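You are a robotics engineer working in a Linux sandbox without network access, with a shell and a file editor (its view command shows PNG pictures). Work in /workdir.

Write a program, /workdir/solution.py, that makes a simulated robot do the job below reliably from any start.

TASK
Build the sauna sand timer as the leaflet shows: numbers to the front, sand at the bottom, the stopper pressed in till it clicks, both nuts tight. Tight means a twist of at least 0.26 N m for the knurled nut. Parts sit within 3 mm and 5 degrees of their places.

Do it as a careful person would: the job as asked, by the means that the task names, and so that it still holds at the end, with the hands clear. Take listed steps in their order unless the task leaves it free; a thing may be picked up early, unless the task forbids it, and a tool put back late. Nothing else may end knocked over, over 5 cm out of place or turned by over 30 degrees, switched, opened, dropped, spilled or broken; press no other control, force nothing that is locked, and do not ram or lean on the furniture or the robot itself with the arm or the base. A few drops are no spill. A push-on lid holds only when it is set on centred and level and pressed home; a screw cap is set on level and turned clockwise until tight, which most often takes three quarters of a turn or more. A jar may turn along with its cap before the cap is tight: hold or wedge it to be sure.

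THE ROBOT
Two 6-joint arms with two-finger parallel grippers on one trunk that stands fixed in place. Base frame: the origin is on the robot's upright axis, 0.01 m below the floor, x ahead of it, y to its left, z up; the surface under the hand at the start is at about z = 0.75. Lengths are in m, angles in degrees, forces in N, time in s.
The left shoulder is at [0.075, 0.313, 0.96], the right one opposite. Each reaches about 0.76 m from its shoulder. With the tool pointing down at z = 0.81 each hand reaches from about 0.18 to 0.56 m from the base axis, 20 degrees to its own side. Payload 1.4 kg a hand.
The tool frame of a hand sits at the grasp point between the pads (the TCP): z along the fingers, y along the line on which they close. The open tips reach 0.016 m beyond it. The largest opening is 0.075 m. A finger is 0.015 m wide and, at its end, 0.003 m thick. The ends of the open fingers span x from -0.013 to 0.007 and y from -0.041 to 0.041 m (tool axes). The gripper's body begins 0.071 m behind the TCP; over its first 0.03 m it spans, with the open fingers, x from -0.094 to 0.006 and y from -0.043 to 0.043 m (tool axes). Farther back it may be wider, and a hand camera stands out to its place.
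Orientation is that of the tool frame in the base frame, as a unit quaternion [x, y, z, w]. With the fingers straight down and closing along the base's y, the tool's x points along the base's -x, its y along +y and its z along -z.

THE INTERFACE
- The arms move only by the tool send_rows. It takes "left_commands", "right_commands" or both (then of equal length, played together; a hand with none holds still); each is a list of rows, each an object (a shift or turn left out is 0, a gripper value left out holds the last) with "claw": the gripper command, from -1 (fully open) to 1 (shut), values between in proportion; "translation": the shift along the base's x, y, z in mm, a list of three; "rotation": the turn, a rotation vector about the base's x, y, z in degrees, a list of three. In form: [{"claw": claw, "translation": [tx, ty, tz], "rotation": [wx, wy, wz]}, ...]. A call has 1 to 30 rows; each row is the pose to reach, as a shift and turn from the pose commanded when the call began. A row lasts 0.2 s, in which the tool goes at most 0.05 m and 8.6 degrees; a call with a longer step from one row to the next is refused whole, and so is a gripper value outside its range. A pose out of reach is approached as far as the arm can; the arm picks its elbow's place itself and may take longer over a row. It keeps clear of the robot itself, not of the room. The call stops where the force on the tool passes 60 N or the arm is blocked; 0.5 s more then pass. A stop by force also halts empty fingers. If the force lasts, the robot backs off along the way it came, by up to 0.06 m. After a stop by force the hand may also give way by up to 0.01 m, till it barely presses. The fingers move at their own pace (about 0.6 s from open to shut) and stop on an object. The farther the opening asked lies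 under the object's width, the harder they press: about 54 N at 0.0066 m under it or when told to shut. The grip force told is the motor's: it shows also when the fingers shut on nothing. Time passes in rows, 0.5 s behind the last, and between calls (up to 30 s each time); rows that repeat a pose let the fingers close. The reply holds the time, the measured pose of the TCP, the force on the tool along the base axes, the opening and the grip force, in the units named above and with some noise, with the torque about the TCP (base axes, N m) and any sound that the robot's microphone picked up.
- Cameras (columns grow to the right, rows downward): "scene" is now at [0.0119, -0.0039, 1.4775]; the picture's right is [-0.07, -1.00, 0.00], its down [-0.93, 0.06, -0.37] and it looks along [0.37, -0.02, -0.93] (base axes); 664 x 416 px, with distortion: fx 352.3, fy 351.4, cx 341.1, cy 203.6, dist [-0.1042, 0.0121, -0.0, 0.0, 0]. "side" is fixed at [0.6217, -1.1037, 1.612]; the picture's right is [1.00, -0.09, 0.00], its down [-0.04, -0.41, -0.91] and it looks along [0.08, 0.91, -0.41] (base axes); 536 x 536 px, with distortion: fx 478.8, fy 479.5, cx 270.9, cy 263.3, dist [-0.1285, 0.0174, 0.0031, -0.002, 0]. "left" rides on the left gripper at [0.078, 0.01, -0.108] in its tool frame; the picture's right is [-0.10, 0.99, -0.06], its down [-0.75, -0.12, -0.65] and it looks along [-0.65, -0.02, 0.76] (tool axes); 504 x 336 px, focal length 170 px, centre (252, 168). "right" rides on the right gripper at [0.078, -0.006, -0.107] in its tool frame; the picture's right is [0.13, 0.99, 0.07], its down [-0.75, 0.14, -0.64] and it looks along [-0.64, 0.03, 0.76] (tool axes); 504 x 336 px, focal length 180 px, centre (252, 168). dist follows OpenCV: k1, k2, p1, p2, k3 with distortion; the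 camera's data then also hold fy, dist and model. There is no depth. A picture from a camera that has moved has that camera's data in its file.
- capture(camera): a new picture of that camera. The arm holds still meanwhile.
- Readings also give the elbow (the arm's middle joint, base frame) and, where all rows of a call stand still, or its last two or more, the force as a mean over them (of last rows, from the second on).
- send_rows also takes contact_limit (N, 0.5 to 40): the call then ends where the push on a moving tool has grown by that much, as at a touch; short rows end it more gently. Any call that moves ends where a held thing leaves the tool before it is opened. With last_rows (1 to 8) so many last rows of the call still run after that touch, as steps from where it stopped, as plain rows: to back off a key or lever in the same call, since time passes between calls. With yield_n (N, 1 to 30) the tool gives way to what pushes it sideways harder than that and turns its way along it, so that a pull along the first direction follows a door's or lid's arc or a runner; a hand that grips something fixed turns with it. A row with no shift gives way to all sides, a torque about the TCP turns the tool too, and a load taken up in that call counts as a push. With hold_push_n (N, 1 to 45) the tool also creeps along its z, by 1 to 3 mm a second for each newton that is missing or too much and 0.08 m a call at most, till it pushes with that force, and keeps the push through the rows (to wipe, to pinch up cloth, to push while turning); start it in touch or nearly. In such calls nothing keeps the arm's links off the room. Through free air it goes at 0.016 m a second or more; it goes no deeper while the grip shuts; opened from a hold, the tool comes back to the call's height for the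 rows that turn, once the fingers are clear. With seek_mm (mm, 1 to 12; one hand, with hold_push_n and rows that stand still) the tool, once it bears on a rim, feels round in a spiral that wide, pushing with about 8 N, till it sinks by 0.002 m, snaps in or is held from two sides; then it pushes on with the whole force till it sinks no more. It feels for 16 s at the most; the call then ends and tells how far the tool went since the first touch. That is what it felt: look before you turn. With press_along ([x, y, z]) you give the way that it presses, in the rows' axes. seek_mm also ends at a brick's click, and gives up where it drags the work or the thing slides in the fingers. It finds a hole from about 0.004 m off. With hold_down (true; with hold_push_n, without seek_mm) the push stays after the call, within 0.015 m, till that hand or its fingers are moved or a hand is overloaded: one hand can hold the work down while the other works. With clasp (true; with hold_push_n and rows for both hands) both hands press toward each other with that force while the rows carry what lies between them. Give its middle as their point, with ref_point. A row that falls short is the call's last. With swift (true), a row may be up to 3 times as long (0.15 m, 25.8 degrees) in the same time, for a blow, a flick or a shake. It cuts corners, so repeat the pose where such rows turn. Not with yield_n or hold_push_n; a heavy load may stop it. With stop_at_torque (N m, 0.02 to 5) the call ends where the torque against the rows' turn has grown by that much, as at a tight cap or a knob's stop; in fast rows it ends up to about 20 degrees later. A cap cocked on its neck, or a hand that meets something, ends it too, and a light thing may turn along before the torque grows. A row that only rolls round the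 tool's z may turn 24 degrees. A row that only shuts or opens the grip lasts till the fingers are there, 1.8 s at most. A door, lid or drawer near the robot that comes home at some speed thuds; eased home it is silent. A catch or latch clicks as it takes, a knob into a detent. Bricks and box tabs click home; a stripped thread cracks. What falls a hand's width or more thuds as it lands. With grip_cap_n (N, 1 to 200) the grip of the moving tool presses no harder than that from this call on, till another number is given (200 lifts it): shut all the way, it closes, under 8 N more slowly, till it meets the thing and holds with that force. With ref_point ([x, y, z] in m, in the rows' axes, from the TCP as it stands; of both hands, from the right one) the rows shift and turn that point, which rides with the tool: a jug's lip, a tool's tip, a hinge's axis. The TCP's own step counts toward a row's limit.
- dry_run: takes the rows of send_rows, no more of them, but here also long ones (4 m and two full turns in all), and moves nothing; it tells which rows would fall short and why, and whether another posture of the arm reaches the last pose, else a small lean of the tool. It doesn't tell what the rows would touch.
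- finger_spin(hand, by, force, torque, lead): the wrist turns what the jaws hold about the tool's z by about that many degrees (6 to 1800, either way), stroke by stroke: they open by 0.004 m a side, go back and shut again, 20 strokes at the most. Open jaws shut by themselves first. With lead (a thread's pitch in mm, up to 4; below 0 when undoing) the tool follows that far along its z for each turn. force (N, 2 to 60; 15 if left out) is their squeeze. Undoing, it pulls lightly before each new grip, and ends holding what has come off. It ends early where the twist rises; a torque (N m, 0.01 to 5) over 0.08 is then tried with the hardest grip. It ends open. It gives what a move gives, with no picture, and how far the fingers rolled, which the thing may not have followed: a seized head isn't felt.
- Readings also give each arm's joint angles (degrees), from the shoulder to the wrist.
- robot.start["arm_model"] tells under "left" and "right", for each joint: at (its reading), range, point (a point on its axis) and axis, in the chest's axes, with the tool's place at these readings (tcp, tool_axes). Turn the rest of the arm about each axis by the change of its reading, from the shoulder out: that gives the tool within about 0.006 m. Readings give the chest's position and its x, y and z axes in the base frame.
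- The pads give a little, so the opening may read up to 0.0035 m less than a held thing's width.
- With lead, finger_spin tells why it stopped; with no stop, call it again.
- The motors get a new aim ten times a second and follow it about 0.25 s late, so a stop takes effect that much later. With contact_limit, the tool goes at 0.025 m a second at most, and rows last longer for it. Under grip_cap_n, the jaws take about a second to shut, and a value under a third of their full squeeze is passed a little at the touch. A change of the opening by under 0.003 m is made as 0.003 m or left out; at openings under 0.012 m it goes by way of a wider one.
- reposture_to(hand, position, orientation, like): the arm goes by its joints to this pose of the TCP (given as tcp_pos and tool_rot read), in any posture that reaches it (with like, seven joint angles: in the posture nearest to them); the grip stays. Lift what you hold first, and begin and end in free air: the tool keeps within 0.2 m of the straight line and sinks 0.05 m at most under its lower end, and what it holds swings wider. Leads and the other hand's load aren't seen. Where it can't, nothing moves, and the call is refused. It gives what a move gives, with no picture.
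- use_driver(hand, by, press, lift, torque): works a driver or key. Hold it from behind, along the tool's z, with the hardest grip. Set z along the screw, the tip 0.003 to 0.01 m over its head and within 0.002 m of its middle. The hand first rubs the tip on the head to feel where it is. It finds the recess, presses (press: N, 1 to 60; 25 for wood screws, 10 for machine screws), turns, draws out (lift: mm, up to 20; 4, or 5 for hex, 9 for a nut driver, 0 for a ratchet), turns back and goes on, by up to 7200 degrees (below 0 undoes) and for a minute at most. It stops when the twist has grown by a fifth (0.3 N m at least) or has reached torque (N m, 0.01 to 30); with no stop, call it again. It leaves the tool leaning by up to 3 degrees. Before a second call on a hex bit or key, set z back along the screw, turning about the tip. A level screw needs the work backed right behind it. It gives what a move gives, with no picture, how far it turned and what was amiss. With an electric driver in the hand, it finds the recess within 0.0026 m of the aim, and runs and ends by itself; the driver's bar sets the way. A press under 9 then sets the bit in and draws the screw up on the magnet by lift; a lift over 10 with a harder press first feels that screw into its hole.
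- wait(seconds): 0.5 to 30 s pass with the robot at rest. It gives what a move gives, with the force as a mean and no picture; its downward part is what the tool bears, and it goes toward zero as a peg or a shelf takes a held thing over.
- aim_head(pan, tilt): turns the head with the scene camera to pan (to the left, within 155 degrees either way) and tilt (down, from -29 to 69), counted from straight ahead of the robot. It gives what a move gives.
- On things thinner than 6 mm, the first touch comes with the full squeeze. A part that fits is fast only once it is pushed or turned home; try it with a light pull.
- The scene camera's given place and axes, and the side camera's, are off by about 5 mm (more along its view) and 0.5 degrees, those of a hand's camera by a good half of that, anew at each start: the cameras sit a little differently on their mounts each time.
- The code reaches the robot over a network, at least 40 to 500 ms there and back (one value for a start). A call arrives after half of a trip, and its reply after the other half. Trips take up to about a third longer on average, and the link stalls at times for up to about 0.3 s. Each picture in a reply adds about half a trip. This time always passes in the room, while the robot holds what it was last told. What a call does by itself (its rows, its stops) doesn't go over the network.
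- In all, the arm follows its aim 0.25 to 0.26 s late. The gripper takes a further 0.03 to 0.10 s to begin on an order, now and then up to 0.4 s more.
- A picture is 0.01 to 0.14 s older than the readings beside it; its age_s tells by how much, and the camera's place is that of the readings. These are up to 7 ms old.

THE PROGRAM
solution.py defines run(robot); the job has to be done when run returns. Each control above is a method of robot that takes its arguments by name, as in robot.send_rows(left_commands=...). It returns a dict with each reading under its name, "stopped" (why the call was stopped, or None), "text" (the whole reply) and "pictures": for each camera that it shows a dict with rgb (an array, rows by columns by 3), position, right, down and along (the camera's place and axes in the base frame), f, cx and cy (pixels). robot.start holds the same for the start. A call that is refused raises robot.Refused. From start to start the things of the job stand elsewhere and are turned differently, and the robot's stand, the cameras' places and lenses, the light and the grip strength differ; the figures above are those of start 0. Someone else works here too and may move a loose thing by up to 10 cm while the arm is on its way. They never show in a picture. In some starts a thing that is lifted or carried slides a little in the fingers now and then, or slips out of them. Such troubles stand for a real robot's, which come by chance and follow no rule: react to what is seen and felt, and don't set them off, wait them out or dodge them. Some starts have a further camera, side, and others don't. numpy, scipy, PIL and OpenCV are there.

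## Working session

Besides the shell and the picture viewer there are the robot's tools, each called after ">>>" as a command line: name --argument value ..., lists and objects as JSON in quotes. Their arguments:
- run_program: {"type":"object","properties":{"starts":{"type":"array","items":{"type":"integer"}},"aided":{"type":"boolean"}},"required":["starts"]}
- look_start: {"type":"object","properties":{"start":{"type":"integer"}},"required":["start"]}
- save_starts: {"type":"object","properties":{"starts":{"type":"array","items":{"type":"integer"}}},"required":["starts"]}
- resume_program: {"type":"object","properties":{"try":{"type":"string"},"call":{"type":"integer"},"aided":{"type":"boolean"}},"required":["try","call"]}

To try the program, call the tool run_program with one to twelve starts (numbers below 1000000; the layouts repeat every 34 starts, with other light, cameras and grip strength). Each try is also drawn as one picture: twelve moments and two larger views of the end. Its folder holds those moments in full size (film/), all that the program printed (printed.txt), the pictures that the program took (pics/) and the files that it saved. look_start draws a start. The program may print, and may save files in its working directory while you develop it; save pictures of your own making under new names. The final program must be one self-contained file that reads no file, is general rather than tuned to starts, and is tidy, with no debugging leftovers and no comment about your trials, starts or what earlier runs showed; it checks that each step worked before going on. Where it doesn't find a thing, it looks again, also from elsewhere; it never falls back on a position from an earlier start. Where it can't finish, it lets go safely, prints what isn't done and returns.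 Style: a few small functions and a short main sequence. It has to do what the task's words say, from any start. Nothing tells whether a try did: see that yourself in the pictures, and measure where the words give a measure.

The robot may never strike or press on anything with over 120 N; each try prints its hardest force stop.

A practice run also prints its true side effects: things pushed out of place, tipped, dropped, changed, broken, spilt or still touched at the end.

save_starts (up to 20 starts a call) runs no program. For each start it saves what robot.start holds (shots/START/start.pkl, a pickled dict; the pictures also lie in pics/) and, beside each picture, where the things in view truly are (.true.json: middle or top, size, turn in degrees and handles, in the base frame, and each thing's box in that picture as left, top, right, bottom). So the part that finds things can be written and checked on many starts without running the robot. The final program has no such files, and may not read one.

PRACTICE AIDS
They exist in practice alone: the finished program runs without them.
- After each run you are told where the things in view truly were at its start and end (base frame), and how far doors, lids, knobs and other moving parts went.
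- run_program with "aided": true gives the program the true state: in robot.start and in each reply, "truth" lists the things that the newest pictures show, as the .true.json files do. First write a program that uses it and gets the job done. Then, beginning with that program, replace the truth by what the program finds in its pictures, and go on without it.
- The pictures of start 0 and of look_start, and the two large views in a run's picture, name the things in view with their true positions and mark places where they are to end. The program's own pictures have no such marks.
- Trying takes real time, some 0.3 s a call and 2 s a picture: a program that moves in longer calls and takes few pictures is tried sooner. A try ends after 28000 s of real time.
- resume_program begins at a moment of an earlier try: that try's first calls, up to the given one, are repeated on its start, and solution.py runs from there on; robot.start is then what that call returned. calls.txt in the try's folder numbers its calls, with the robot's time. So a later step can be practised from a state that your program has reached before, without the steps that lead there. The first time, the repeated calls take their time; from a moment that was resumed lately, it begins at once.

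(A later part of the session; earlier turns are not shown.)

```bash
cd /workdir; cat src/55_find.py src/60_room.py src/65_rig.py
```

```text
# ---------------------------------------------------------------- finding things in pictures

# Red over green, blue over green and brightness, as logarithms and against the mat: mean and spread.
COLOURS = {
    "scale": ((0.28, -0.3, 0.1), (0.16, 0.33, 0.6)),
    "glass": ((0.62, -0.3, -0.2), (0.18, 0.3, 0.5)),
    "spindle": ((0.35, -0.5, 0.1), (0.12, 0.3, 0.5)),
    "crossbar": ((0.45, -0.27, -0.3), (0.15, 0.2, 0.5)),
    "stopper": ((0.13, 0.02, -0.95), (0.1, 0.12, 0.45)),
    "washer": ((0.11, 0.0, 0.5), (0.07, 0.1, 0.45)),
    "nut": ((0.3, -0.85, 0.0), (0.12, 0.3, 0.5)),
}
# How well the outline of a part matches at the least where it really is.
CLEAR = {"scale": 0.4, "glass": 0.22, "spindle": 0.4, "crossbar": 0.45, "stopper": 0.5, "washer": 0.45,
         "nut": 0.45, "base": 0.45}


def kind(name):
    return name.split()[0]


def grid(half_x, half_y, step):
    x, y = (np.arange(-(half // step), half // step + 1) * step for half in (half_x, half_y))
    return np.stack(np.meshgrid(x, y, [0.0]), -1).reshape(-1, 3)


def shown(model, picture, name, points):
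    """The pixels of those points, given in a thing's frame, that the picture shows."""
    camera, points = model.camera_frame(picture)[0], carry(model.where(name), points)
    seen = carry(inverse(camera), points)
    uv = picture.project(seen)
    return uv[picture.shows(uv) & (seen[:, 2] > 0) & ~model.hidden(camera[:3, 3], points)]


def edge_lengths(model, pictures, name):
    """How much of a thing's outline the pictures bear out, and how much of it should show."""
    found = expected = 0
    for o in model.outlines(pictures, [name]):
        shares = 1 / np.exp(-0.5 * ((o.uv[:, None] - o.uv) ** 2).sum(2) / 1.5 ** 2).sum(1)
        found, expected = found + shares @ o.picture.match(o.uv, o.normals), expected + shares.sum()
    return found, expected


def sighting(model, pictures, name):
    """How well a thing's edges show where it is thought to be; NaN if it is out of sight."""
    found, expected = edge_lengths(model, pictures, name)
    return found / expected if expected > 4 else np.nan


def is_seen(model, pictures, name):
    return sighting(model, pictures, name) > CLEAR[kind(name)]


def is_gone(model, pictures, name):
    return sighting(model, pictures, name) < min(0.6 * CLEAR[kind(name)], 0.24)


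def find_mat(model, picture):
    """A camera's first fit, which may start far off: by the mat's colour, then by its edges."""
    rough, step = model.copy(), 0
    for blurs in ((14, 8, 4, 2), (6, 4, 2, 1.5), (4, 3, 2, 1.5)):
        step = step + rough.search([picture], ["mat"], Picture.mat_edge, blurs)
        rough.shift(model.values, step)
        rough.spread = rough.spread / 5
    names = [name for name in KIT if name in model.values]
    model.fit([picture], names, step=step + rough.search([picture], names))


def align(model, picture, unsure=()):
    """Fits the model to all that the picture shows, but for things that are no longer there."""
    names = [name for name in KIT if name in model.values and name not in unsure]
    names += [name for name, (hand, _) in FINGERS.items() if hand == picture.camera]
    step, trial = model.search([picture], names), model.copy()
    trial.shift(model.values, step)
    there = [o.name for o in trial.outlines([picture], names) if picture.match(o.uv, o.normals, 1.0).mean() > 0.15]
    if there:
        model.fit([picture], there, step=step)
    mat = shown(model, picture, "board", grid(0.32, 0.135, 0.015))
    if len(mat) > 50:
        model.mat_tint[picture.camera] = np.median(sample(picture.tint, mat), 0)


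def refit(model, pictures, name, doubts):
    """A copy of the model with a thing that may have shifted by so much fitted anew."""
    trial = model.copy()
    trial.unsettle(name, doubts)
    trial.fit(pictures, [name], step=trial.search(pictures, [name]))
    return trial


def likeness(model, picture, name):
    """Per pixel, from 0 to 1, how like the part's colour it is, where no other thing accounts for that."""
    mean, spread = np.array(COLOURS[kind(name)], np.float32)
    like = np.exp(-0.5 * (((picture.tint - model.mat_tint[picture.camera] - mean) / spread) ** 2).sum(2))
    unexplained, camera = np.ones_like(like), inverse(model.camera_frame(picture)[0])
    for other in set(KIT) & set(model.values) - {name, "board"}:
        T = camera @ model.where(other)
        for corners, _ in KIT[other].solids:
            seen = carry(T, corners * model.size)
            if seen[:, 2].min() > 0.03:
                cv2.fillConvexPoly(unexplained, cv2.convexHull(picture.project(seen).round().astype(np.int32)), 0.3)
    return like * unexplained


def resting_doubt(name):
    """How far a part that rests on the board may be from a first guess."""
    ups_and_tilts = {"scale": (1, 2), "glass": (1, 0.5), "crossbar": (2, 3), "washer": (0.5, 0.5)}
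    return doubt(3, *ups_and_tilts.get(kind(name), (0.1, 0.1)), 5)


def on_its_side(name):
    return pose((0, -KIT[name].middle[2], KIT[name].points[:, 1].max())) @ turn(0, -np.pi / 2)


def resting_poses(name):
    """The ways in which a part can rest on the mat: upright, and lying."""
    yaws = [turn(2, yaw * DEG) for yaw in range(-88, 272, 8)]
    count = {"washer": 0, "crossbar": 0, "spindle": 23, "scale": 23}.get(kind(name))
    return yaws[:23] if name in ("scale", "crossbar") else [np.eye(4)], [T @ on_its_side(name) for T in yaws[:count]]


def suitability(model, picture, like, name, T, shifts=np.zeros((1, 3)), blur=0.7):
    """How well a part's colour, and its outline, suit the picture at a pose on the board with each of these shifts."""
    board = inverse(model.camera_frame(picture)[0]) @ model.where("board")
    T, moves, filling = board @ T, (shifts @ board[:3, :3].T)[:, None], KIT[name].filling
    filling = filling[np.random.default_rng(0).permutation(len(filling))[:20]]
    uv = picture.project(carry(T, filling * model.size) + moves)
    colours, edges = (sample(like, uv) * picture.shows(uv)).mean(1), np.zeros(len(shifts))
    kept = np.flatnonzero(colours > 0.2)
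    outline = model.outline(picture, name, T, most=60) if len(kept) else None
    if outline and len(outline.uv) > 8:
        uv = picture.project(carry(T, outline.points * model.size) + moves[kept])
        edges[kept] = (picture.match(uv, outline.normals, blur) * picture.shows(uv)).mean(1)
    return colours / 2, edges


def candidates(model, picture, like, name, rests, near, within):
    """The poses on the board near a point that suit the part's colour and outline, the best first."""
    board = inverse(model.camera_frame(picture)[0]) @ model.where("board")
    tiles, shifts, found = grid(within + 0.016, within + 0.016, 0.032), grid(0.0165, 0.0165, 0.002), []
    for tile in tiles[np.linalg.norm(tiles, axis=1) < within + 0.022] + near:
        for rest in rests:
            uv = picture.project(carry(board, tile + shifts[::3] + carry(rest, KIT[name].filling.mean(0))))
            if (sample(like, uv) * picture.shows(uv) > 0.3).sum() > 3:
                scores = sum(suitability(model, picture, like, name, pose(tile) @ rest, shifts))
                found.append((scores.max(), pose(tile + shifts[scores.argmax()]) @ rest))
    return [T for _, T in sorted(found, key=score_of, reverse=True)]


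def is_free(model, name):
    """Whether the part stands clear of all the other things."""
    points = carry(model.where(name), KIT[name].cloud * model.size)
    return all(np.mean(KIT[other].gaps(carry(inverse(model.where(other)), points) / model.size) < 0) < 0.25
               for other in set(KIT) & set(model.values) - {name})


def locate(model, pictures, name, near, within):
    """Looks for a part within some distance of a point of the board, and says if it was found.

    Several views can also tell that it has fallen over, or that something props it up.
    """
    views, anyhow = [(picture, likeness(model, picture, name)) for picture in pictures], len(pictures) > 1
    resting, propped, trials = [], [], []

    def suits(T):
        return np.mean([suitability(model, *view, name, T, blur=1.5) for view in views], (0, 2))

    def best_of(poses, count):
        return sorted(poses, key=lambda T: -suits(T).sum())[:count]

    for (picture, like), rests in itertools.product(views, resting_poses(name)[:1 + anyhow]):
        eye = (inverse(model.where("board")) @ model.camera_frame(picture)[0])[:3, 3]
        for T in candidates(model, picture, like, name, rests, near, within)[:6]:
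            ray = eye - carry(T, KIT[name].middle)
            resting.append(T)
            propped += best_of([pose(ray / ray[2] * height * MM) @ T for height in range(0, 21 * anyhow, 4)], 1)
    propped = best_of(propped, 6) + [model.values[name]] if anyhow else []
    for poses, doubts, liking in ((best_of(resting, 6), resting_doubt(name), 0.06), (propped, doubt(3, 3, 6, 6), 0)):
        for T in poses:
            trial = model.copy()
            trial.put(name, T, np.zeros(6), "board")
            trial.unsettle(name, doubts)
            trial.fit(pictures, [name], (1.4, 1.0, 0.7), trial.search(pictures, [name]) if anyhow else None)
            say('  trial' if anyhow else None, name, liking, sighting(trial, pictures, name), suits(trial.values[name]), is_free(trial, name), carry(trial.values[name], KIT[name].middle) / MM, trial.values[name][:3, 2])
            if is_seen(trial, pictures, name) and is_free(trial, name):
                trials.append((sighting(trial, pictures, name) + suits(trial.values[name])[0] + liking, trial))
    if trials:
        model.adopt(max(trials, key=score_of)[1])
    return bool(trials)


# ---------------------------------------------------------------- reach and room

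ARM_RADIUS = 0.05
HANDS_APART = 0.03
OFF_CHEST = 0.35
SAG = 0.006
PLAYS = (0.016, 0.008, 0.024)


def ease(model, hand, T):
    """From 0 at the edge of the arm's reach to 1 well inside it; below 0 out of reach."""
    joints, spare = model.joints_for(hand, T)
    slack = np.minimum(joints - JOINT_LOW, JOINT_HIGH - joints) - np.array([4, 4, 4, 4, 15, 4]) * DEG
    return min(1.0, (spare - 0.006) / 0.04, slack.min() / (12 * DEG))


def trust(model, hand, T):
    """1 for a pose unlike those at which things went wrong, and about half as much for each that it is like."""
    steps = [to_step(inverse(bad) @ T) / doubt(40, 40, 20, 20) for bad in model.mishaps[hand]]
    return np.prod([1 - 0.5 * np.exp(-0.5 * step @ step) for step in steps])


def hand_pieces(opening):
    return [(PALM, np.eye(4)), (CAMERA, np.eye(4))] + [(FINGER[s], pose((0, s * opening / 2, 0))) for s in (1, -1)]


def bones(model, hand, T):
    """Points along the middle of the forearm and wrist."""
    elbow, forearm_end, wrist = arm_frames(hand, model.joints_for(hand, T)[0])[1][2:5]
    return np.vstack([np.linspace(elbow, forearm_end, 9), np.linspace(forearm_end, wrist, 4)])


def route(model, hand, T, height, back=0.0):
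    """A way through the joints to a pose, that rises to a height, draws back and eases round its corners."""
    def drawn_back(at, distance):
        return pose(distance * unit((arm_root(hand) - carry(at, -WRIST_TO_TCP)) * (1, 1, 0))) @ at

    def joints(at):
        lacking = max(0.0, 0.006 - model.joints_for(hand, at)[1])
        return model.joints_for(hand, drawn_back(at, 1.5 * lacking))[0].clip(JOINT_LOW + 3 * DEG, JOINT_HIGH - 3 * DEG)

    def raised(at):
        rise = max(0, height - at[2, 3])
        return pose((np.clip(OFF_CHEST - at[0, 3], 0, rise / 2), 0, rise)) @ at

    start, path = model.where(hand), []
    up, over = raised(start), raised(T)
    stops = [start, up, drawn_back(up, back), drawn_back(over, back), over, T]
    for leg, (A, B) in enumerate(zip(stops, stops[1:])):
        a, b = joints(A), joints(B)
        length = max(np.linalg.norm((B - A)[:3, 3]) / 0.03, np.abs(b - a).max() / (7 * DEG))
        shares = eased(int(length + 2 * min(1, length) + 0.99))
        path += [a + share * (b - a) if leg == 2 else joints(between(A, B, share)) for share in shares]
    return path or [joints(T)]


class Room:
    """All that a hand could run into, as points."""

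    def __init__(self, model, hand, ignore=()):
        self.model, self.hand, self.floor = model, hand, model.where("board")[2, 3] - 1 * MM
        names = [n for n in KIT if n in model.values and n not in ignore and model.parents[n] != hand]
        clouds = [carry(model.where(n), KIT[n].cloud * model.size) for n in names]
        self.points = np.vstack([*clouds, carry(model.where("board"), LEAFLET.cloud), CHEST.cloud])
        self.padding, self.tree = np.zeros(len(self.points)), KDTree(self.points)
        if OTHER[hand] not in ignore:
            self.add_hand(model.where(OTHER[hand]), model.opening[OTHER[hand]])

    def add_hand(self, T, opening):
        skin = bones(self.model, OTHER[self.hand], T)[:, None] + np.vstack([np.eye(3), -np.eye(3)]) * ARM_RADIUS
        self.points = np.vstack([self.points, *skin, *(carry(T @ at, s.cloud) for s, at in hand_pieces(opening))])
        self.padding = np.append(self.padding, np.full(len(self.points) - len(self.padding), HANDS_APART))
        self.tree = KDTree(self.points)

    def gap(self, T, opening, load=None):
        """The room round the hand at this pose, up to 30 mm. A load is a part's name and its pose in the hand."""
        points = carry(inverse(T), self.points)
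        distances, nearest = self.tree.query(bones(self.model, self.hand, T), distance_upper_bound=0.12)
        gap = min(0.03, (distances - self.padding.take(nearest, mode="clip")).min() - ARM_RADIUS)
        for shape, at in hand_pieces(opening):
            spare = 0.0 if shape in FINGER.values() else 0.006
            local = points - at[:3, 3]
            near = beyond(shape.bounds, local) - self.padding < gap + spare
            gap = min(gap, carry(T @ at, shape.corners)[:, 2].min() - self.floor - spare,
                      (shape.gaps(local[near]) - self.padding[near]).min(initial=1) - spare)
        if load:
            local = carry(inverse(load[1]), points) / self.model.size
            gap = min(gap, beyond(KIT[load[0]].bounds, local).min(),
                      carry(T @ load[1], KIT[load[0]].cloud)[:, 2].min() - self.floor)
        return gap

    def best_opening(self, T, width):
        """The most room that fingers can have which are open round some width, and their opening for it."""
        best = (-1.0, width)
        for opening in np.minimum(np.add(PLAYS, width), FULL_OPENING):
            best = max(best, (self.gap(T, opening), opening))
            if not -0.01 < best[0] < 0.007:
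                break
        return best

    def way_to(self, T, load=None):
        """The shortest way to a pose that keeps well clear of everything, or else clearest; None if there is none."""
        model, hand = self.model, self.hand

        def gap(at):
            return self.gap(lifted(at, -SAG), model.opening[hand], load)

        def crowding(path, limit):
            total = 0.0
            for joints in np.linspace([model.joints[hand]] + path[:-1], path, 3, endpoint=False).reshape(-1, 6)[::-1]:
                at = model.hand_at(hand, joints)
                free = gap(at)
                wanted = min(0.022, *(least + 0.3 * np.linalg.norm(at[:3, 3] - end) for end, least in ends))
                total += max(0.0, wanted - free)
                if total >= limit or free < min(0.006, *(least for _, least in ends)):
                    return np.inf
            return total

        if self.gap(T, model.opening[hand], load) < -0.003:
            return None
        ends, best = [(end[:3, 3], gap(end) - 0.003) for end in (model.where(hand), T)], (np.inf, None)
        for back, height in itertools.product((0, 0.08), self.floor + np.arange(0.05, 0.4, 0.04)):
            path = route(model, hand, T, height, back)
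            best = min(best, (crowding(path, best[0]), path), key=score_of)
            if best[0] < 0.003:
                break
        return best[1]


# ---------------------------------------------------------------- moving and looking

EMPTY = 0.0015
STIFFNESS = np.array([80, 78, 80, 14, 10, 10])
FRICTION = np.array([0.22, 0.7, 0.62, 0.7, 0.45, 0.4]) * DEG
SWERVE = np.array([-0.7, -0.3, 0, 0, -1.5, -1.5]) * DEG
# Row by row: the share of a hop's height and of its swerve that is left.
HOP = ((1, 1), (1, 1), (1, 0.55), (0.95, 0.22), (0.7, 0.05), (0.47, 0), (0.3, 0), (0.16, 0), (0.06, 0), (0, 0), (0, 0))
HOP_HEIGHT = 0.012
PARKED = {hand: tool_pose((0.3, 0.53 * SIDE[hand], 1.0), 30 * SIDE[hand] * DEG, 70 * DEG) for hand in HANDS}


def line(A, B, step):
    """Poses from A to B, without A, a step or four degrees apart."""
    length = max(np.linalg.norm((B - A)[:3, 3]) / step, np.linalg.norm(turn_between(A, B)) / (4 * DEG))
    return [between(A, B, share) for share in np.linspace(0, 1, int(length) + 2)[1:]]


class Rig:
    """The robot together with the model. All poses are true ones, not the readings."""

    def __init__(self, robot):
        self.robot, self.model, self.told = robot, Model(), {}
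        self.parked, self.trim = set(), dict.fromkeys(HANDS, 0)
        self.grasp = self.taken_from = None
        self.holds_firmly = self.heard_click = self.after_mishap = False
        self.take_in(robot.start)
        self.aim = dict(self.told)

    def take_in(self, reply):
        self.reply = reply
        self.heard_click |= bool(re.search("heard:.*(snap|click)", reply["text"]))
        for hand in HANDS:
            axes = Rotation.from_quat(reply[hand + "_tool_rot"]).as_matrix()
            self.told[hand] = pose(reply[hand + "_tcp_pos"], axes)
            self.model.read(hand, self.told[hand], reply[hand + "_gripper_width"])

    def call(self, control, **arguments):
        try:
            self.take_in(control(**arguments))
        except self.robot.Refused as refusal:
            raise Trouble(f"a move was refused: {refusal}") from refusal

    def force(self, hand):
        return np.array(self.reply[hand + "_ft_force"])

    def twist(self, hand, name):
        """The torque with which a part resists being turned clockwise."""
        lever = (self.model.where(hand) - self.model.where(name))[:3, 3]
        return self.reply[hand + "_ft_torque"][2] + np.cross(lever, self.force(hand))[2]

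    def leaning(self, hand, joints, tip):
        """How far each joint has to be told to go on for a point of the hand to press straight down with 1 N."""
        T, points, axes = arm_frames(hand, joints + self.model.joint_errors(hand))
        return -np.cross(axes, (T @ tip)[:3, 3] - points) @ self.model.root_error(hand)[2, :3] / STIFFNESS

    def load(self, hand):
        """The part in a hand and its pose there, if any."""
        return next(((n, self.model.values[n]) for n in KIT if self.model.parents.get(n) == hand), None)

    def picture(self, camera):
        picture = Picture(camera, self.robot.capture(camera=camera)["pictures"][camera])
        if camera in HANDS and camera + " lens" not in self.model.values:
            self.model.put(camera + " lens", inverse(self.told[camera]) @ picture.told_pose,
                           doubt(2.5, 3.5, 0.35, 0.35), camera)
        return picture

    def look(self, *cameras, unsure=()):
        self.take_in(self.robot.wait(seconds=0.5))
        pictures = [self.picture(camera) for camera in cameras]
        for picture in pictures:
            align(self.model, picture, unsure)
        return pictures

    def send(self, hand, aims, claw=None, **options):
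        """Sends poses as rows, with more rows between those that lie too far apart, and then works the fingers."""
        poses = []
        for A, B in zip([self.aim[hand]] + aims, aims):
            count = int(max(np.linalg.norm((B - A)[:3, 3]) / 0.048, np.linalg.norm(turn_between(A, B)) / (8.2 * DEG)))
            poses += [between(A, B, share) for share in np.linspace(0, 1, count + 2)[1:]]
        poses = [pose(T[:3, 3].round(4), T[:3, :3]) for T in poses]
        for first in range(0, len(poses), 20):
            chunk, start = poses[first:first + 20], self.aim[hand]
            rows = [{"translation": ((T - start)[:3, 3] / MM).tolist(),
                     "rotation": (turn_between(start, T) / DEG).tolist()} for T in chunk]
            if claw is not None:
                rows.append({**rows[-1], "claw": claw})
            self.call(self.robot.send_rows, **{hand + "_commands": rows}, **options)
            self.aim[hand] = chunk[-1]
            if self.reply["stopped"]:
                self.aim[hand] = self.told[hand]
                raise Trouble(self.reply["stopped"])
            if "out of reach" in self.reply["text"]:
                self.stay(hand)
                raise Trouble(f"the {hand} hand fell short")

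    def stay(self, hand):
        """Tells a hand to be where it is, so that rows count from a known pose again."""
        self.aim[hand] = self.told[hand]
        self.call(self.robot.reposture_to, hand=hand, position=self.reply[hand + "_tcp_pos"],
                  orientation=self.reply[hand + "_tool_rot"], like=self.reply[hand + "_joint angles"])

    def drive(self, hand, path, **options):
        self.parked.discard(hand)
        self.send(hand, [arm_frames(hand, joints)[0] for joints in path], **options)

    def reaches(self, hand, T):
        joints, spare = self.model.joints_for(hand, T)
        return spare > 0.002 and np.minimum(joints - JOINT_LOW, JOINT_HIGH - joints).min() > 1.5 * DEG

    def follow(self, hand, poses, **options):
        if not all(self.reaches(hand, T) for T in poses):
            raise Trouble(f"the {hand} hand can't reach there")
        self.drive(hand, [self.model.joints_for(hand, T)[0] for T in poses], **options)

    def guide(self, hand, poses, push, **options):
        """Leads the hand through poses in spite of its friction, while it presses straight down by some newtons."""
        path = np.array([self.model.joints_for(hand, T)[0] for T in poses])
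        path += FRICTION * np.tanh(np.diff(path, axis=0, prepend=path[:1]) / (0.2 * DEG))
        self.follow(hand, [self.model.hand_at(hand, q + push * self.leaning(hand, q, PINCH)) for q in path], **options)

    def command(self, hand):
        """Where the hand would be if it had no friction and touched nothing."""
        return self.model.hand_at(hand, joint_angles(hand, self.aim[hand])[0])

    def slide(self, hand, T, step=0.01):
        self.follow(hand, line(self.command(hand), T, step))

    def rise(self, hand, height):
        """Goes straight up by so much, or as far as the arm reaches."""
        way = line(self.command(hand), lifted(self.model.where(hand), height), 0.005)
        self.follow(hand, list(itertools.takewhile(lambda T: self.reaches(hand, T), way)))

    def nudge(self, hand, shift):
        start, shares = self.command(hand), np.linspace(0, 1, 2 + int(np.sqrt(np.linalg.norm(shift) / (0.7 * MM))))
        self.follow(hand, [pose(shift * np.sin(share * np.pi / 2)) @ start for share in shares[1:]])

    def hop(self, hand, T):
        """Comes down on a pose with each joint from a set side, so that friction stops it by a known amount short."""
        model = self.model
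        model.backlash[hand] = np.sign(SWERVE) * BACKLASH
        low, high = (model.joints_for(hand, lifted(T, height))[0] for height in (0, HOP_HEIGHT))
        friction = np.sign(high - low + SWERVE) * FRICTION
        end = low - friction + self.trim[hand]
        path = [end + height * (high - low) + swerve * (SWERVE + 2.3 * friction) for height, swerve in HOP]
        if model.where(hand)[2, 3] < T[2, 3] + HOP_HEIGHT / 2:
            path.insert(0, model.joints[hand] + (high - low) / 2 + friction)
        self.follow(hand, [model.hand_at(hand, joints) for joints in path])
        model.backlash[hand] = np.sign(SWERVE) * BACKLASH

    def settle(self, hand, tip, goal, within):
        """Brings a frame that rides with the hand to a pose in free air, and learns how far off the joints stop."""
        model, T = self.model, goal @ inverse(tip)
        for leeway in np.linspace(1, 2.2, 7):
            self.hop(hand, T)
            gain = 0.6 if np.any(self.trim[hand]) else 0.9
            self.trim[hand] = self.trim[hand] + gain * (model.joints_for(hand, T)[0] - model.joints[hand])
            miss = (model.where(hand) @ tip - goal)[:3, 3]
            say('   settle', miss / MM, turn_between(T, model.where(hand)) / DEG, self.trim[hand] / DEG)
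            if np.all(np.abs(miss) < within * leeway):
                return
            if np.abs(self.trim[hand]).max() > 3 * DEG:
                break
        raise Trouble(f"the {hand} hand is held back")

    def travel(self, hand, T):
        path = Room(self.model, hand).way_to(T, self.load(hand))
        if not path:
            raise Trouble(f"the {hand} hand has no clear way")
        self.trim[hand] = 0
        self.drive(hand, path)

    def park(self, *hands):
        for hand in hands:
            if hand not in self.parked:
                self.travel(hand, PARKED[hand])
                self.parked.add(hand)

    def open(self, hand, opening):
        if abs(opening - self.model.opening[hand]) > 3 * MM:
            self.send(hand, [self.told[hand]], claw=max(-1.0, 1 - 2 * opening / FULL_OPENING))

    def shut(self, hand, squeeze):
        self.send(hand, [self.told[hand]], claw=1.0, grip_cap_n=squeeze)
```

```bash
cd /workdir; cat src/70_survey.py src/75_plan.py
```

```text
# ---------------------------------------------------------------- the first look round

# Where on the board the kit keeps each part (mm), and how far from there to look first.
HOMES = {
    "glass": ((*GLASS_HOLDER, 2), 10), "scale": ((*SCALE_HOLDER, 1), 45), "crossbar": ((245, 97, 8), 45),
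    "washer 1": ((*WASHER_PEGS[0], 8), 10), "washer 2": ((*WASHER_PEGS[1], 8), 10),
    "spindle 1": ((*SPINDLE_PEGS[1], 0), 45), "spindle 2": ((*SPINDLE_PEGS[0], 0), 45),
    "stopper": ((140, -40, 0), 80), "nut 1": ((260, -85, 0), 110), "nut 2": ((260, -85, 0), 110),
}


def find_board(rig):
    """Finds the board and the base with the head camera, and leaves the head turned to them."""
    for pan, tilt in ((5, 55), (25, 50), (-20, 50), (5, 40)):
        rig.take_in(rig.robot.aim_head(pan=pan, tilt=tilt))
        model, picture = rig.model.copy(), rig.picture("scene")
        ahead = turn(2, pan * DEG) @ pose((0.47, 0, 0.752)) @ turn(2, -np.pi / 2)
        model.put("board", ahead, doubt(80, 8, 0, 10))
        model.put("base", pose(np.array((*JIG, 0)) * MM * model.size), doubt(1.5, 0, 0, 0.5), "board")
        find_mat(model, picture)
        if is_seen(model, [picture], "base"):
            align(model, picture)
            rig.model.adopt(model)
            return picture
    raise Trouble("the kit is nowhere to be seen")


def calibrate(rig, hand):
    """Learns how a hand and its camera really sit, from a few views of the board."""
    model = rig.model
    for index, (x, y, z, yaw, pitch) in enumerate(((200, -60, 230, 25, 70), (130, -30, 190, 55, 50),
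                                                   (240, 0, 180, -5, 60))):
        view = tool_pose(np.array((-x * SIDE[hand], y, z)) * MM, (90 - yaw * SIDE[hand]) * DEG, pitch * DEG)
        rig.travel(hand, model.where("board") @ view)
        picture = rig.picture(hand)
        if index == 0:
            fingers = [name for name in FINGERS if name.startswith(hand)]
            model.fit([picture], fingers, step=model.search([picture], fingers))
            find_mat(model, picture)
        align(model, picture)


def survey(rig):
    """Finds the kit, and learns the arms' errors. A part that doesn't show yet is looked for again in its turn."""
    for hand in HANDS:
        rig.drive(hand, route(rig.model, hand, PARKED[hand], PARKED[hand][2, 3]))
        rig.parked.add(hand)
    picture = find_board(rig)
    for name, (home, within) in HOMES.items():
        near = np.array(home) * MM * rig.model.size
        if not locate(rig.model, [picture], name, near, within * MM):
            rig.model.put(name, pose(near), doubt(2, 0.5, 0.5, 2), "board")
    for hand in ("right", "left"):
        calibrate(rig, hand)


# ---------------------------------------------------------------- choosing grips and views

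# place: the part's foot (mm) in the frame of what bears it; rim: the height at which it meets its hole or rod;
# slack: how far above its place it is let go; squeeze: N.
Part = namedtuple("Part", "place rim slack squeeze bearer", defaults=["base"])
PARTS = {
    "scale": Part((*SLOT, 8), BASE_TOP, 0, 35),
    "glass": Part((*SEAT, 8), BASE_TOP, 0, 20),
    "spindle 1": Part((*RODS[1], 20), ROD_TOP, 1, 25),
    "spindle 2": Part((*RODS[0], 20), ROD_TOP, 1, 25),
    "crossbar": Part((*SEAT, 120), ROD_TOP, 0.5, 40),
    "stopper": Part((*SEAT, 127), 134, 2, 25),
    "washer 1": Part((*RODS[0], 134), ROD_TOP, 5.5, 20),
    "washer 2": Part((*RODS[1], 134), ROD_TOP, 5.5, 20),
    "nut 1": Part((*RODS[0], 138.3), ROD_TOP, 8, 25),
    "nut 2": Part((*RODS[1], 138.3), ROD_TOP, 8, 25),
}
# The spindle that the scale leans on when it has to be gripped anew, and its place meanwhile.
PROP, ON_PEG = "spindle 1", Part((*SPINDLE_PEGS[1], 0), PEG_TOP, 1, 25, "mat")

# How a part can be pinched: where (mm ahead, aside and up, as the hand comes), its width there, how the hand
# may be pitched (the middle one is the best) and is turned and canted (degrees), and whether it bears a push.
Hold = namedtuple("Hold", "point width pitches yaw cant firm", defaults=(0, 0, True))
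ANY, STEEP = range(10, 91, 8), range(42, 91, 6)
HOLDS = {
    "scale": [Hold((0, 0, 97), 50, ANY, yaw) for yaw in (90, 270)]
             + [Hold((-8, 0, 90), 5, ANY, yaw) for yaw in (0, 180)],
    "glass": [Hold((0, 0, z), 26, ANY) for z in (100, 108, 88)],
    "spindle": [Hold((0, 0, z), 21, ANY) for z in (84, 50)],
    "crossbar": [Hold((x, 0, 11.3), 44, STEEP) for x in (0, -25, 25)]
                + [Hold((x, -1.2 * side, 10.8), 46, STEEP, 0, 18 * side) for x in (0, -50) for side in (1, -1)]
                + [Hold((-2, -17.8 * side, 8.3), 16, (82, 90, 98), 0, 38 * side, False) for side in (1, -1)],
    "stopper": [Hold((0, 0, 18.5), 34, STEEP)],
    "washer": [Hold((0, 0, z), 24, STEEP) for z in (7, 10)],
    "nut": [Hold((0, 0, 12), 26, STEEP)],
}
# For a part that lies on its side: how far above its middle and where along it (mm), its width, and the hand's turns.
LYING_HOLDS = {"scale": (7.5, (53, 90), 50, (90, 270)), "glass": (4, (25,), 26, (0,)), "spindle": (4, (50,), 21, (0,)),
               "stopper": (4, (13,), 34, (0,)), "nut": (4, (7,), 26, (0,))}
FIRST_TURN = 45 * DEG
NUT_OPENING = 0.046
STROKE_STEP = 8
FREE_MAT = [(x, y, 0) for x, y in zip(np.linspace(-0.15, 0.15, 7), itertools.cycle((-0.06, -0.09)))]
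STAND_OFF = 0.025
SWEEP = 0.006
# A canted hand meets the mat so much sooner than the crossbar in it.
CANT_DROP = 0.007

# A hand's pose in the part's frame, how well it does (from 0 to 1), and whether it bears a push.
Grip = namedtuple("Grip", "score hand width pose firm")
GOOD_ENOUGH = 0.25


def place_of(model, name, height=0.0):
    part = model.parts[name]
    return model.where(part.bearer) @ pose(np.array(part.place) * MM * model.size + height * UP)


def rim_height(model, name):
    """How far above its place the part meets its hole or rod."""
    return (model.parts[name].rim - model.parts[name].place[2]) * MM * model.size


def way_in(model, name):
    """Where the part is let go, and where it is held for a first look before it goes in."""
    offset = (0, -0.015, 0.03) if PARTS[name].rim == BASE_TOP else (0, 0, 0.02)
    return [place_of(model, name, PARTS[name].slack * MM) @ turn(2, -FIRST_TURN * (kind(name) == "nut")),
            place_of(model, name, rim_height(model, name)) @ pose(offset)]


def way_down(at, short=0.0):
    return [lifted(at, short), lifted(at, 0.05)]


def spins_of(name):
    """The turns about its foot that leave a part as good as before."""
    return [turn(2, yaw * DEG) for yaw in range(0, 360, {"scale": 360, "crossbar": 180}.get(name, 15))]


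def easiest(room, grips, way, width):
    """The score of the grip that best reaches both ends of a way, and that grip."""
    model, hand, (low, high) = room.model, room.hand, way

    def comfort(grip):
        first = ease(model, hand, low @ grip)
        if first < 0:
            return first
        lean = abs(model.joints_for(hand, low @ grip)[0][4] - np.pi / 2)
        return min(first, ease(model, hand, high @ grip)) * (1 - 0.1 * lean) * trust(model, hand, low @ grip)

    best = (0.0, None)
    for bound, grip in sorted(((comfort(grip), grip) for grip in grips), key=score_of, reverse=True):
        if bound <= best[0]:
            break
        if room.gap(low @ grip, width + SWEEP) > 0.3 * MM:
            gap = min(room.best_opening(lifted(low, height) @ grip, width)[0] for height in (0.007, 0.02))
            best = max(best, (bound * min(1, gap / 0.007), grip), key=score_of)
    return best


def is_lying(model, name):
    return model.where(name)[2, 2] < 0.7 and kind(name) in LYING_HOLDS


def holds_of(model, name):
    if not is_lying(model, name):
        return HOLDS[kind(name)]
    above, alongs, width, yaws = LYING_HOLDS[kind(name)]
    return HOLDS[kind(name)] + [Hold((x, 0, z), width, range(pitch - 40, pitch + 41, 10), yaw, 0, False)
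                                for z in alongs for yaw in yaws for x, pitch in ((-above, 0), (above, 180))]


def grips_at(model, name, way):
    """For either hand and each hold, the best grip on the part if it stood at the low end of a way."""
    holds, model, grips = holds_of(model, name), model.copy(), []
    model.put(name, way[0], np.zeros(6))
    for room in (Room(model, hand, ignore=HANDS) for hand in HANDS):
        for order, hold in enumerate(holds):
            point, width = np.array(hold.point) * MM * model.size, hold.width * MM * model.size
            for pitch in hold.pitches:
                T = turn(2, hold.yaw * DEG) @ pose(point) @ turn(0, hold.cant * DEG) @ turn(1, (90 + pitch) * DEG)
                score, T = easiest(room, [spin @ T @ inverse(PINCH) for spin in spins_of(name)], way, width)
                liking = 1 - 0.03 * order - 0.3 * abs(pitch - np.mean(hold.pitches)) / np.ptp(hold.pitches)
                grips.append(Grip(score * liking, room.hand, width, T, hold.firm))
    return grips


def placing_grips(model, name):
    return [grip._replace(score=grip.score * grip.firm) for grip in grips_at(model, name, way_in(model, name))]


def best_of_both(taking, leaving):
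    """The grip that does best both for taking a part and for leaving it."""
    scores = np.minimum([grip.score for grip in taking], [grip.score for grip in leaving])
    return taking[scores.argmax()]._replace(score=scores.max())


def direct_grip(model, name):
    return best_of_both(grips_at(model, name, way_down(model.where(name))), placing_grips(model, name))


def is_pegged(model):
    return np.linalg.norm(model.where(PROP, "board")[:3, 3] / model.size / MM - ON_PEG.place) < 4


def resting_spots(model, name):
    """Free spots where the part can be left for a while.

    The scale topples unless it leans on a spindle, and a spindle that is not on its peg bears only a light lean.
    """
    board, spots = model.where("board"), []
    if name == "scale":
        posts, foot, lean = ([PROP], 0.033, 9.5) if is_pegged(model) else (["spindle 1", "spindle 2"], 0.025, 5.5)
        spots += [(post, model.where(post) @ turn(2, yaw * DEG) @ pose((0, foot * side * model.size, 0.4 * MM))
                   @ turn(0, lean * side * DEG)) for post in posts if model.where(post)[2, 2] > 0.99
                  for yaw in range(0, 360, 15 * len(posts)) for side in (1, -1)]
    else:
        spots += [(None, board @ pose(at) @ turn(2, yaw * DEG))
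                  for at in FREE_MAT for yaw in range(0, 360 // len(spins_of(name)), 30)]
    if name == "crossbar":
        on_rails = board @ pose(np.append(np.mean(RAILS, 0), 8) * MM * model.size)
        spots += [("board", on_rails @ turn(2, yaw * DEG)) for yaw in range(-40, 41, 10)]
    if is_lying(model, name):
        spots += [(None, board @ pose(at) @ turn(2, yaw * DEG) @ on_its_side(name) @ turn(2, face * DEG))
                  for at in FREE_MAT for yaw in (-120, -90, 90, 120) for face in (0, 180)[:1 + (name == "scale")]]
    rooms = {prop: Room(model, "left", ignore=(*HANDS, name, prop)) for prop in dict(spots)}
    return [at for prop, at in spots if rooms[prop].tree.query(carry(at, KIT[name].cloud))[0].min() > 0.008]


def stopovers(model, name):
    """For each resting spot: how well the part gets on from there, its pose, and the grips that can leave it there."""
    spots, last = resting_spots(model, name), placing_grips(model, name)
    taking = [grips_at(model, name, way_down(at)) for at in spots]
    leaving = [grips_at(model, name, way_down(at, CANT_DROP)) for at in spots] if name == "crossbar" else taking
    direct = [best_of_both(grips, last).score for grips in taking]
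    return [(max(score, *(0.3 * min(s, best_of_both(grips, g).score) for s, g in zip(direct, leaving))), at, left)
            for score, at, grips, left in zip(direct, spots, taking, leaving)]


def choose_grip(model, name):
    """A grip that takes the part to its place, or else to a spot where it can be gripped anew."""
    options = [direct_grip(model, name)]
    if options[0].score < GOOD_ENOUGH:
        first = grips_at(model, name, way_down(model.where(name)))
        for onward, _, grips in stopovers(model, name):
            grip = best_of_both(first, grips)
            options.append(grip._replace(score=0.35 * min(grip.score, onward)))
    grip = max(options, key=score_of)
    if grip.score <= 0:
        raise Trouble(f"no hand can take the {name} to its place")
    say('grip', name, grip.hand, grip.score, options[0].score, grip.width / MM, np.arcsin(-grip.pose[2, 2]) / DEG)
    return grip


def best_spin(model, name, way):
    """How well the held part can be left at the low end of a way, and how it is best turned for that."""
    hand, held = model.parents[name], model.values[name]
    score, grip = easiest(Room(model, hand, ignore=HANDS), [spin @ inverse(held) for spin in spins_of(name)],
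                          [lifted(way[0], 0.002), way[1]], model.opening[hand])
    return score, grip @ held if score else None


def choose_stopover(model, name, last_resort):
    """Where the held part is best left, so that another grip can take it on."""
    options = [(0.0, last_resort)]
    for onward, at, _ in stopovers(model, name):
        score, spin = best_spin(model, name, way_down(at, CANT_DROP * (name == "crossbar")))
        if score:
            options.append((min(score, onward) + 0.05 * (score + onward), at @ spin))
    return max(options, key=score_of)[1]


def steepest_pose(model, point):
    """The hand whose shut fingers can point down on a point most steeply, and its pose."""
    rooms, spot = [Room(model, hand, ignore=HANDS) for hand in HANDS], pose(point)
    for pitch in range(74, 10, -4):
        poses = [tool_pose((0, 0, 0), yaw * DEG, pitch * DEG) @ inverse(FINGERTIP) for yaw in range(-90, 91, 5)]
        score, T, hand = max(((*easiest(room, poses, [lifted(spot, 0.004), lifted(spot, 0.02)], 0), room.hand)
                              for room in rooms), key=score_of)
        if score > 0.5:
            return hand, spot @ T
    raise Trouble("no hand reaches there")


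def prodding_pose(model, way):
    """A hand, and the pose from the scale's place in which its shut fingers touch the back (1) or the front (-1)."""
    place, options = place_of(model, "scale"), []
    for hand, side in SIDE.items():
        room = Room(model, hand, ignore=(*HANDS, "scale"))
        for height, yaw, pitch in itertools.product((55, 75, 90), range(18, 103, 6), (0, 15, 30, 45)):
            T = tool_pose(np.array((-19 * side, 0, height)) * MM * model.size, (90 - yaw * side) * DEG, pitch * DEG)
            T = T @ turn(2, -side * np.pi / 2 if way > 0 else 0) @ pose((0, 0, -0.014))
            x, y, z = carry(T, FINGER_CLOUD).T / model.size
            T = pose((0, way * (2.5 * MM - min(way * y[(np.abs(x) < 0.026) & (z < 0.106)])) * model.size, 0)) @ T
            touch, ready = place @ T, place @ pose((0, way * STAND_OFF, 0)) @ T
            score = min(ease(model, hand, touch), ease(model, hand, ready))
            if score > 0:
                score = min(score, 0.2 + room.gap(touch, 0) / 0.008, room.gap(ready, 0) / 0.015)
                options.append((score * trust(model, hand, touch), hand, T))
    score, hand, T = max(options, key=score_of, default=(0, None, None))
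    if score <= 0:
        raise Trouble("no finger reaches the scale")
    say('prod', score, hand, T[:3, 2], T[:3, 3] / MM)
    return hand, T


def view_pose(model, hand, targets, along, works=()):
    """A pose from which the hand's camera sees the targets along a line, clear of the other hand's work."""
    room, model, worker = Room(model, hand), model.copy(), OTHER[hand]
    for T in works:
        room.add_hand(T, model.opening[worker] + max(PLAYS))
        model.joints[worker] = model.joints_for(worker, T)[0]
    focus, lens, views = np.mean(targets, 0), model.values[hand + " lens"][:3, 3], []
    distances = [d for d in (0.14, 0.17, 0.21, 0.27, 0.35) if d > 2.2 * np.linalg.norm(targets - focus, axis=1).max()]
    for yaw, slope, distance, aside, above in itertools.product(
            range(-100, 101, 15), (12, 32, 52), distances, (-33, 0, 33), (5, 22)):
        sight = tool_pose(focus, yaw * DEG, slope * DEG)[:3, 2]
        eye = focus - distance * sight
        T = tool_pose(eye, (yaw + aside) * DEG, (slope + 40 - above) * DEG) @ pose(-lens)
        views.append((abs(unit(along) @ sight) / distance, eye, T))
    best = (0.0, None)
    for bound, eye, T in sorted(views, key=score_of, reverse=True):
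        if bound <= best[0]:
            break
        if ease(model, hand, T) > 0.2 and room.gap(T, model.opening[hand]) > 0.025:
            model.joints[hand] = model.joints_for(hand, T)[0]
            score = bound * np.mean(~model.hidden(eye, targets, ignore=KIT)) ** 2 * trust(model, hand, T)
            if score > best[0] and room.way_to(T):
                best = (score, T)
    return best


def longest_stroke(model, name):
    """The hand that can turn a nut farthest in one go, and its poses from the nut's foot, clockwise."""
    place, strokes = pose(place_of(model, name)[:3, 3]), []
    for hand, pitch in itertools.product(HANDS, range(82, 10, -8)):
        room = Room(model, hand, ignore=(*HANDS, name))
        poses = [tool_pose(UP * 0.0115, yaw * DEG, pitch * DEG) @ inverse(PINCH)
                 for yaw in range(180, -181, -STROKE_STEP)]
        for free, run in itertools.groupby(poses, key=lambda T: ease(model, hand, lifted(place, 0.02) @ T) > 0.3
                                           and room.gap(place @ T, NUT_OPENING) > 0.003):
            run = list(run)
            strokes.append((free * (len(run) - 1) * np.sqrt(pitch) * trust(model, hand, place @ run[0]), hand, run))
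    score, hand, stroke = max(strokes, key=score_of)
    if not score:
        raise Trouble(f"no hand can turn {name}")
    return hand, stroke
```

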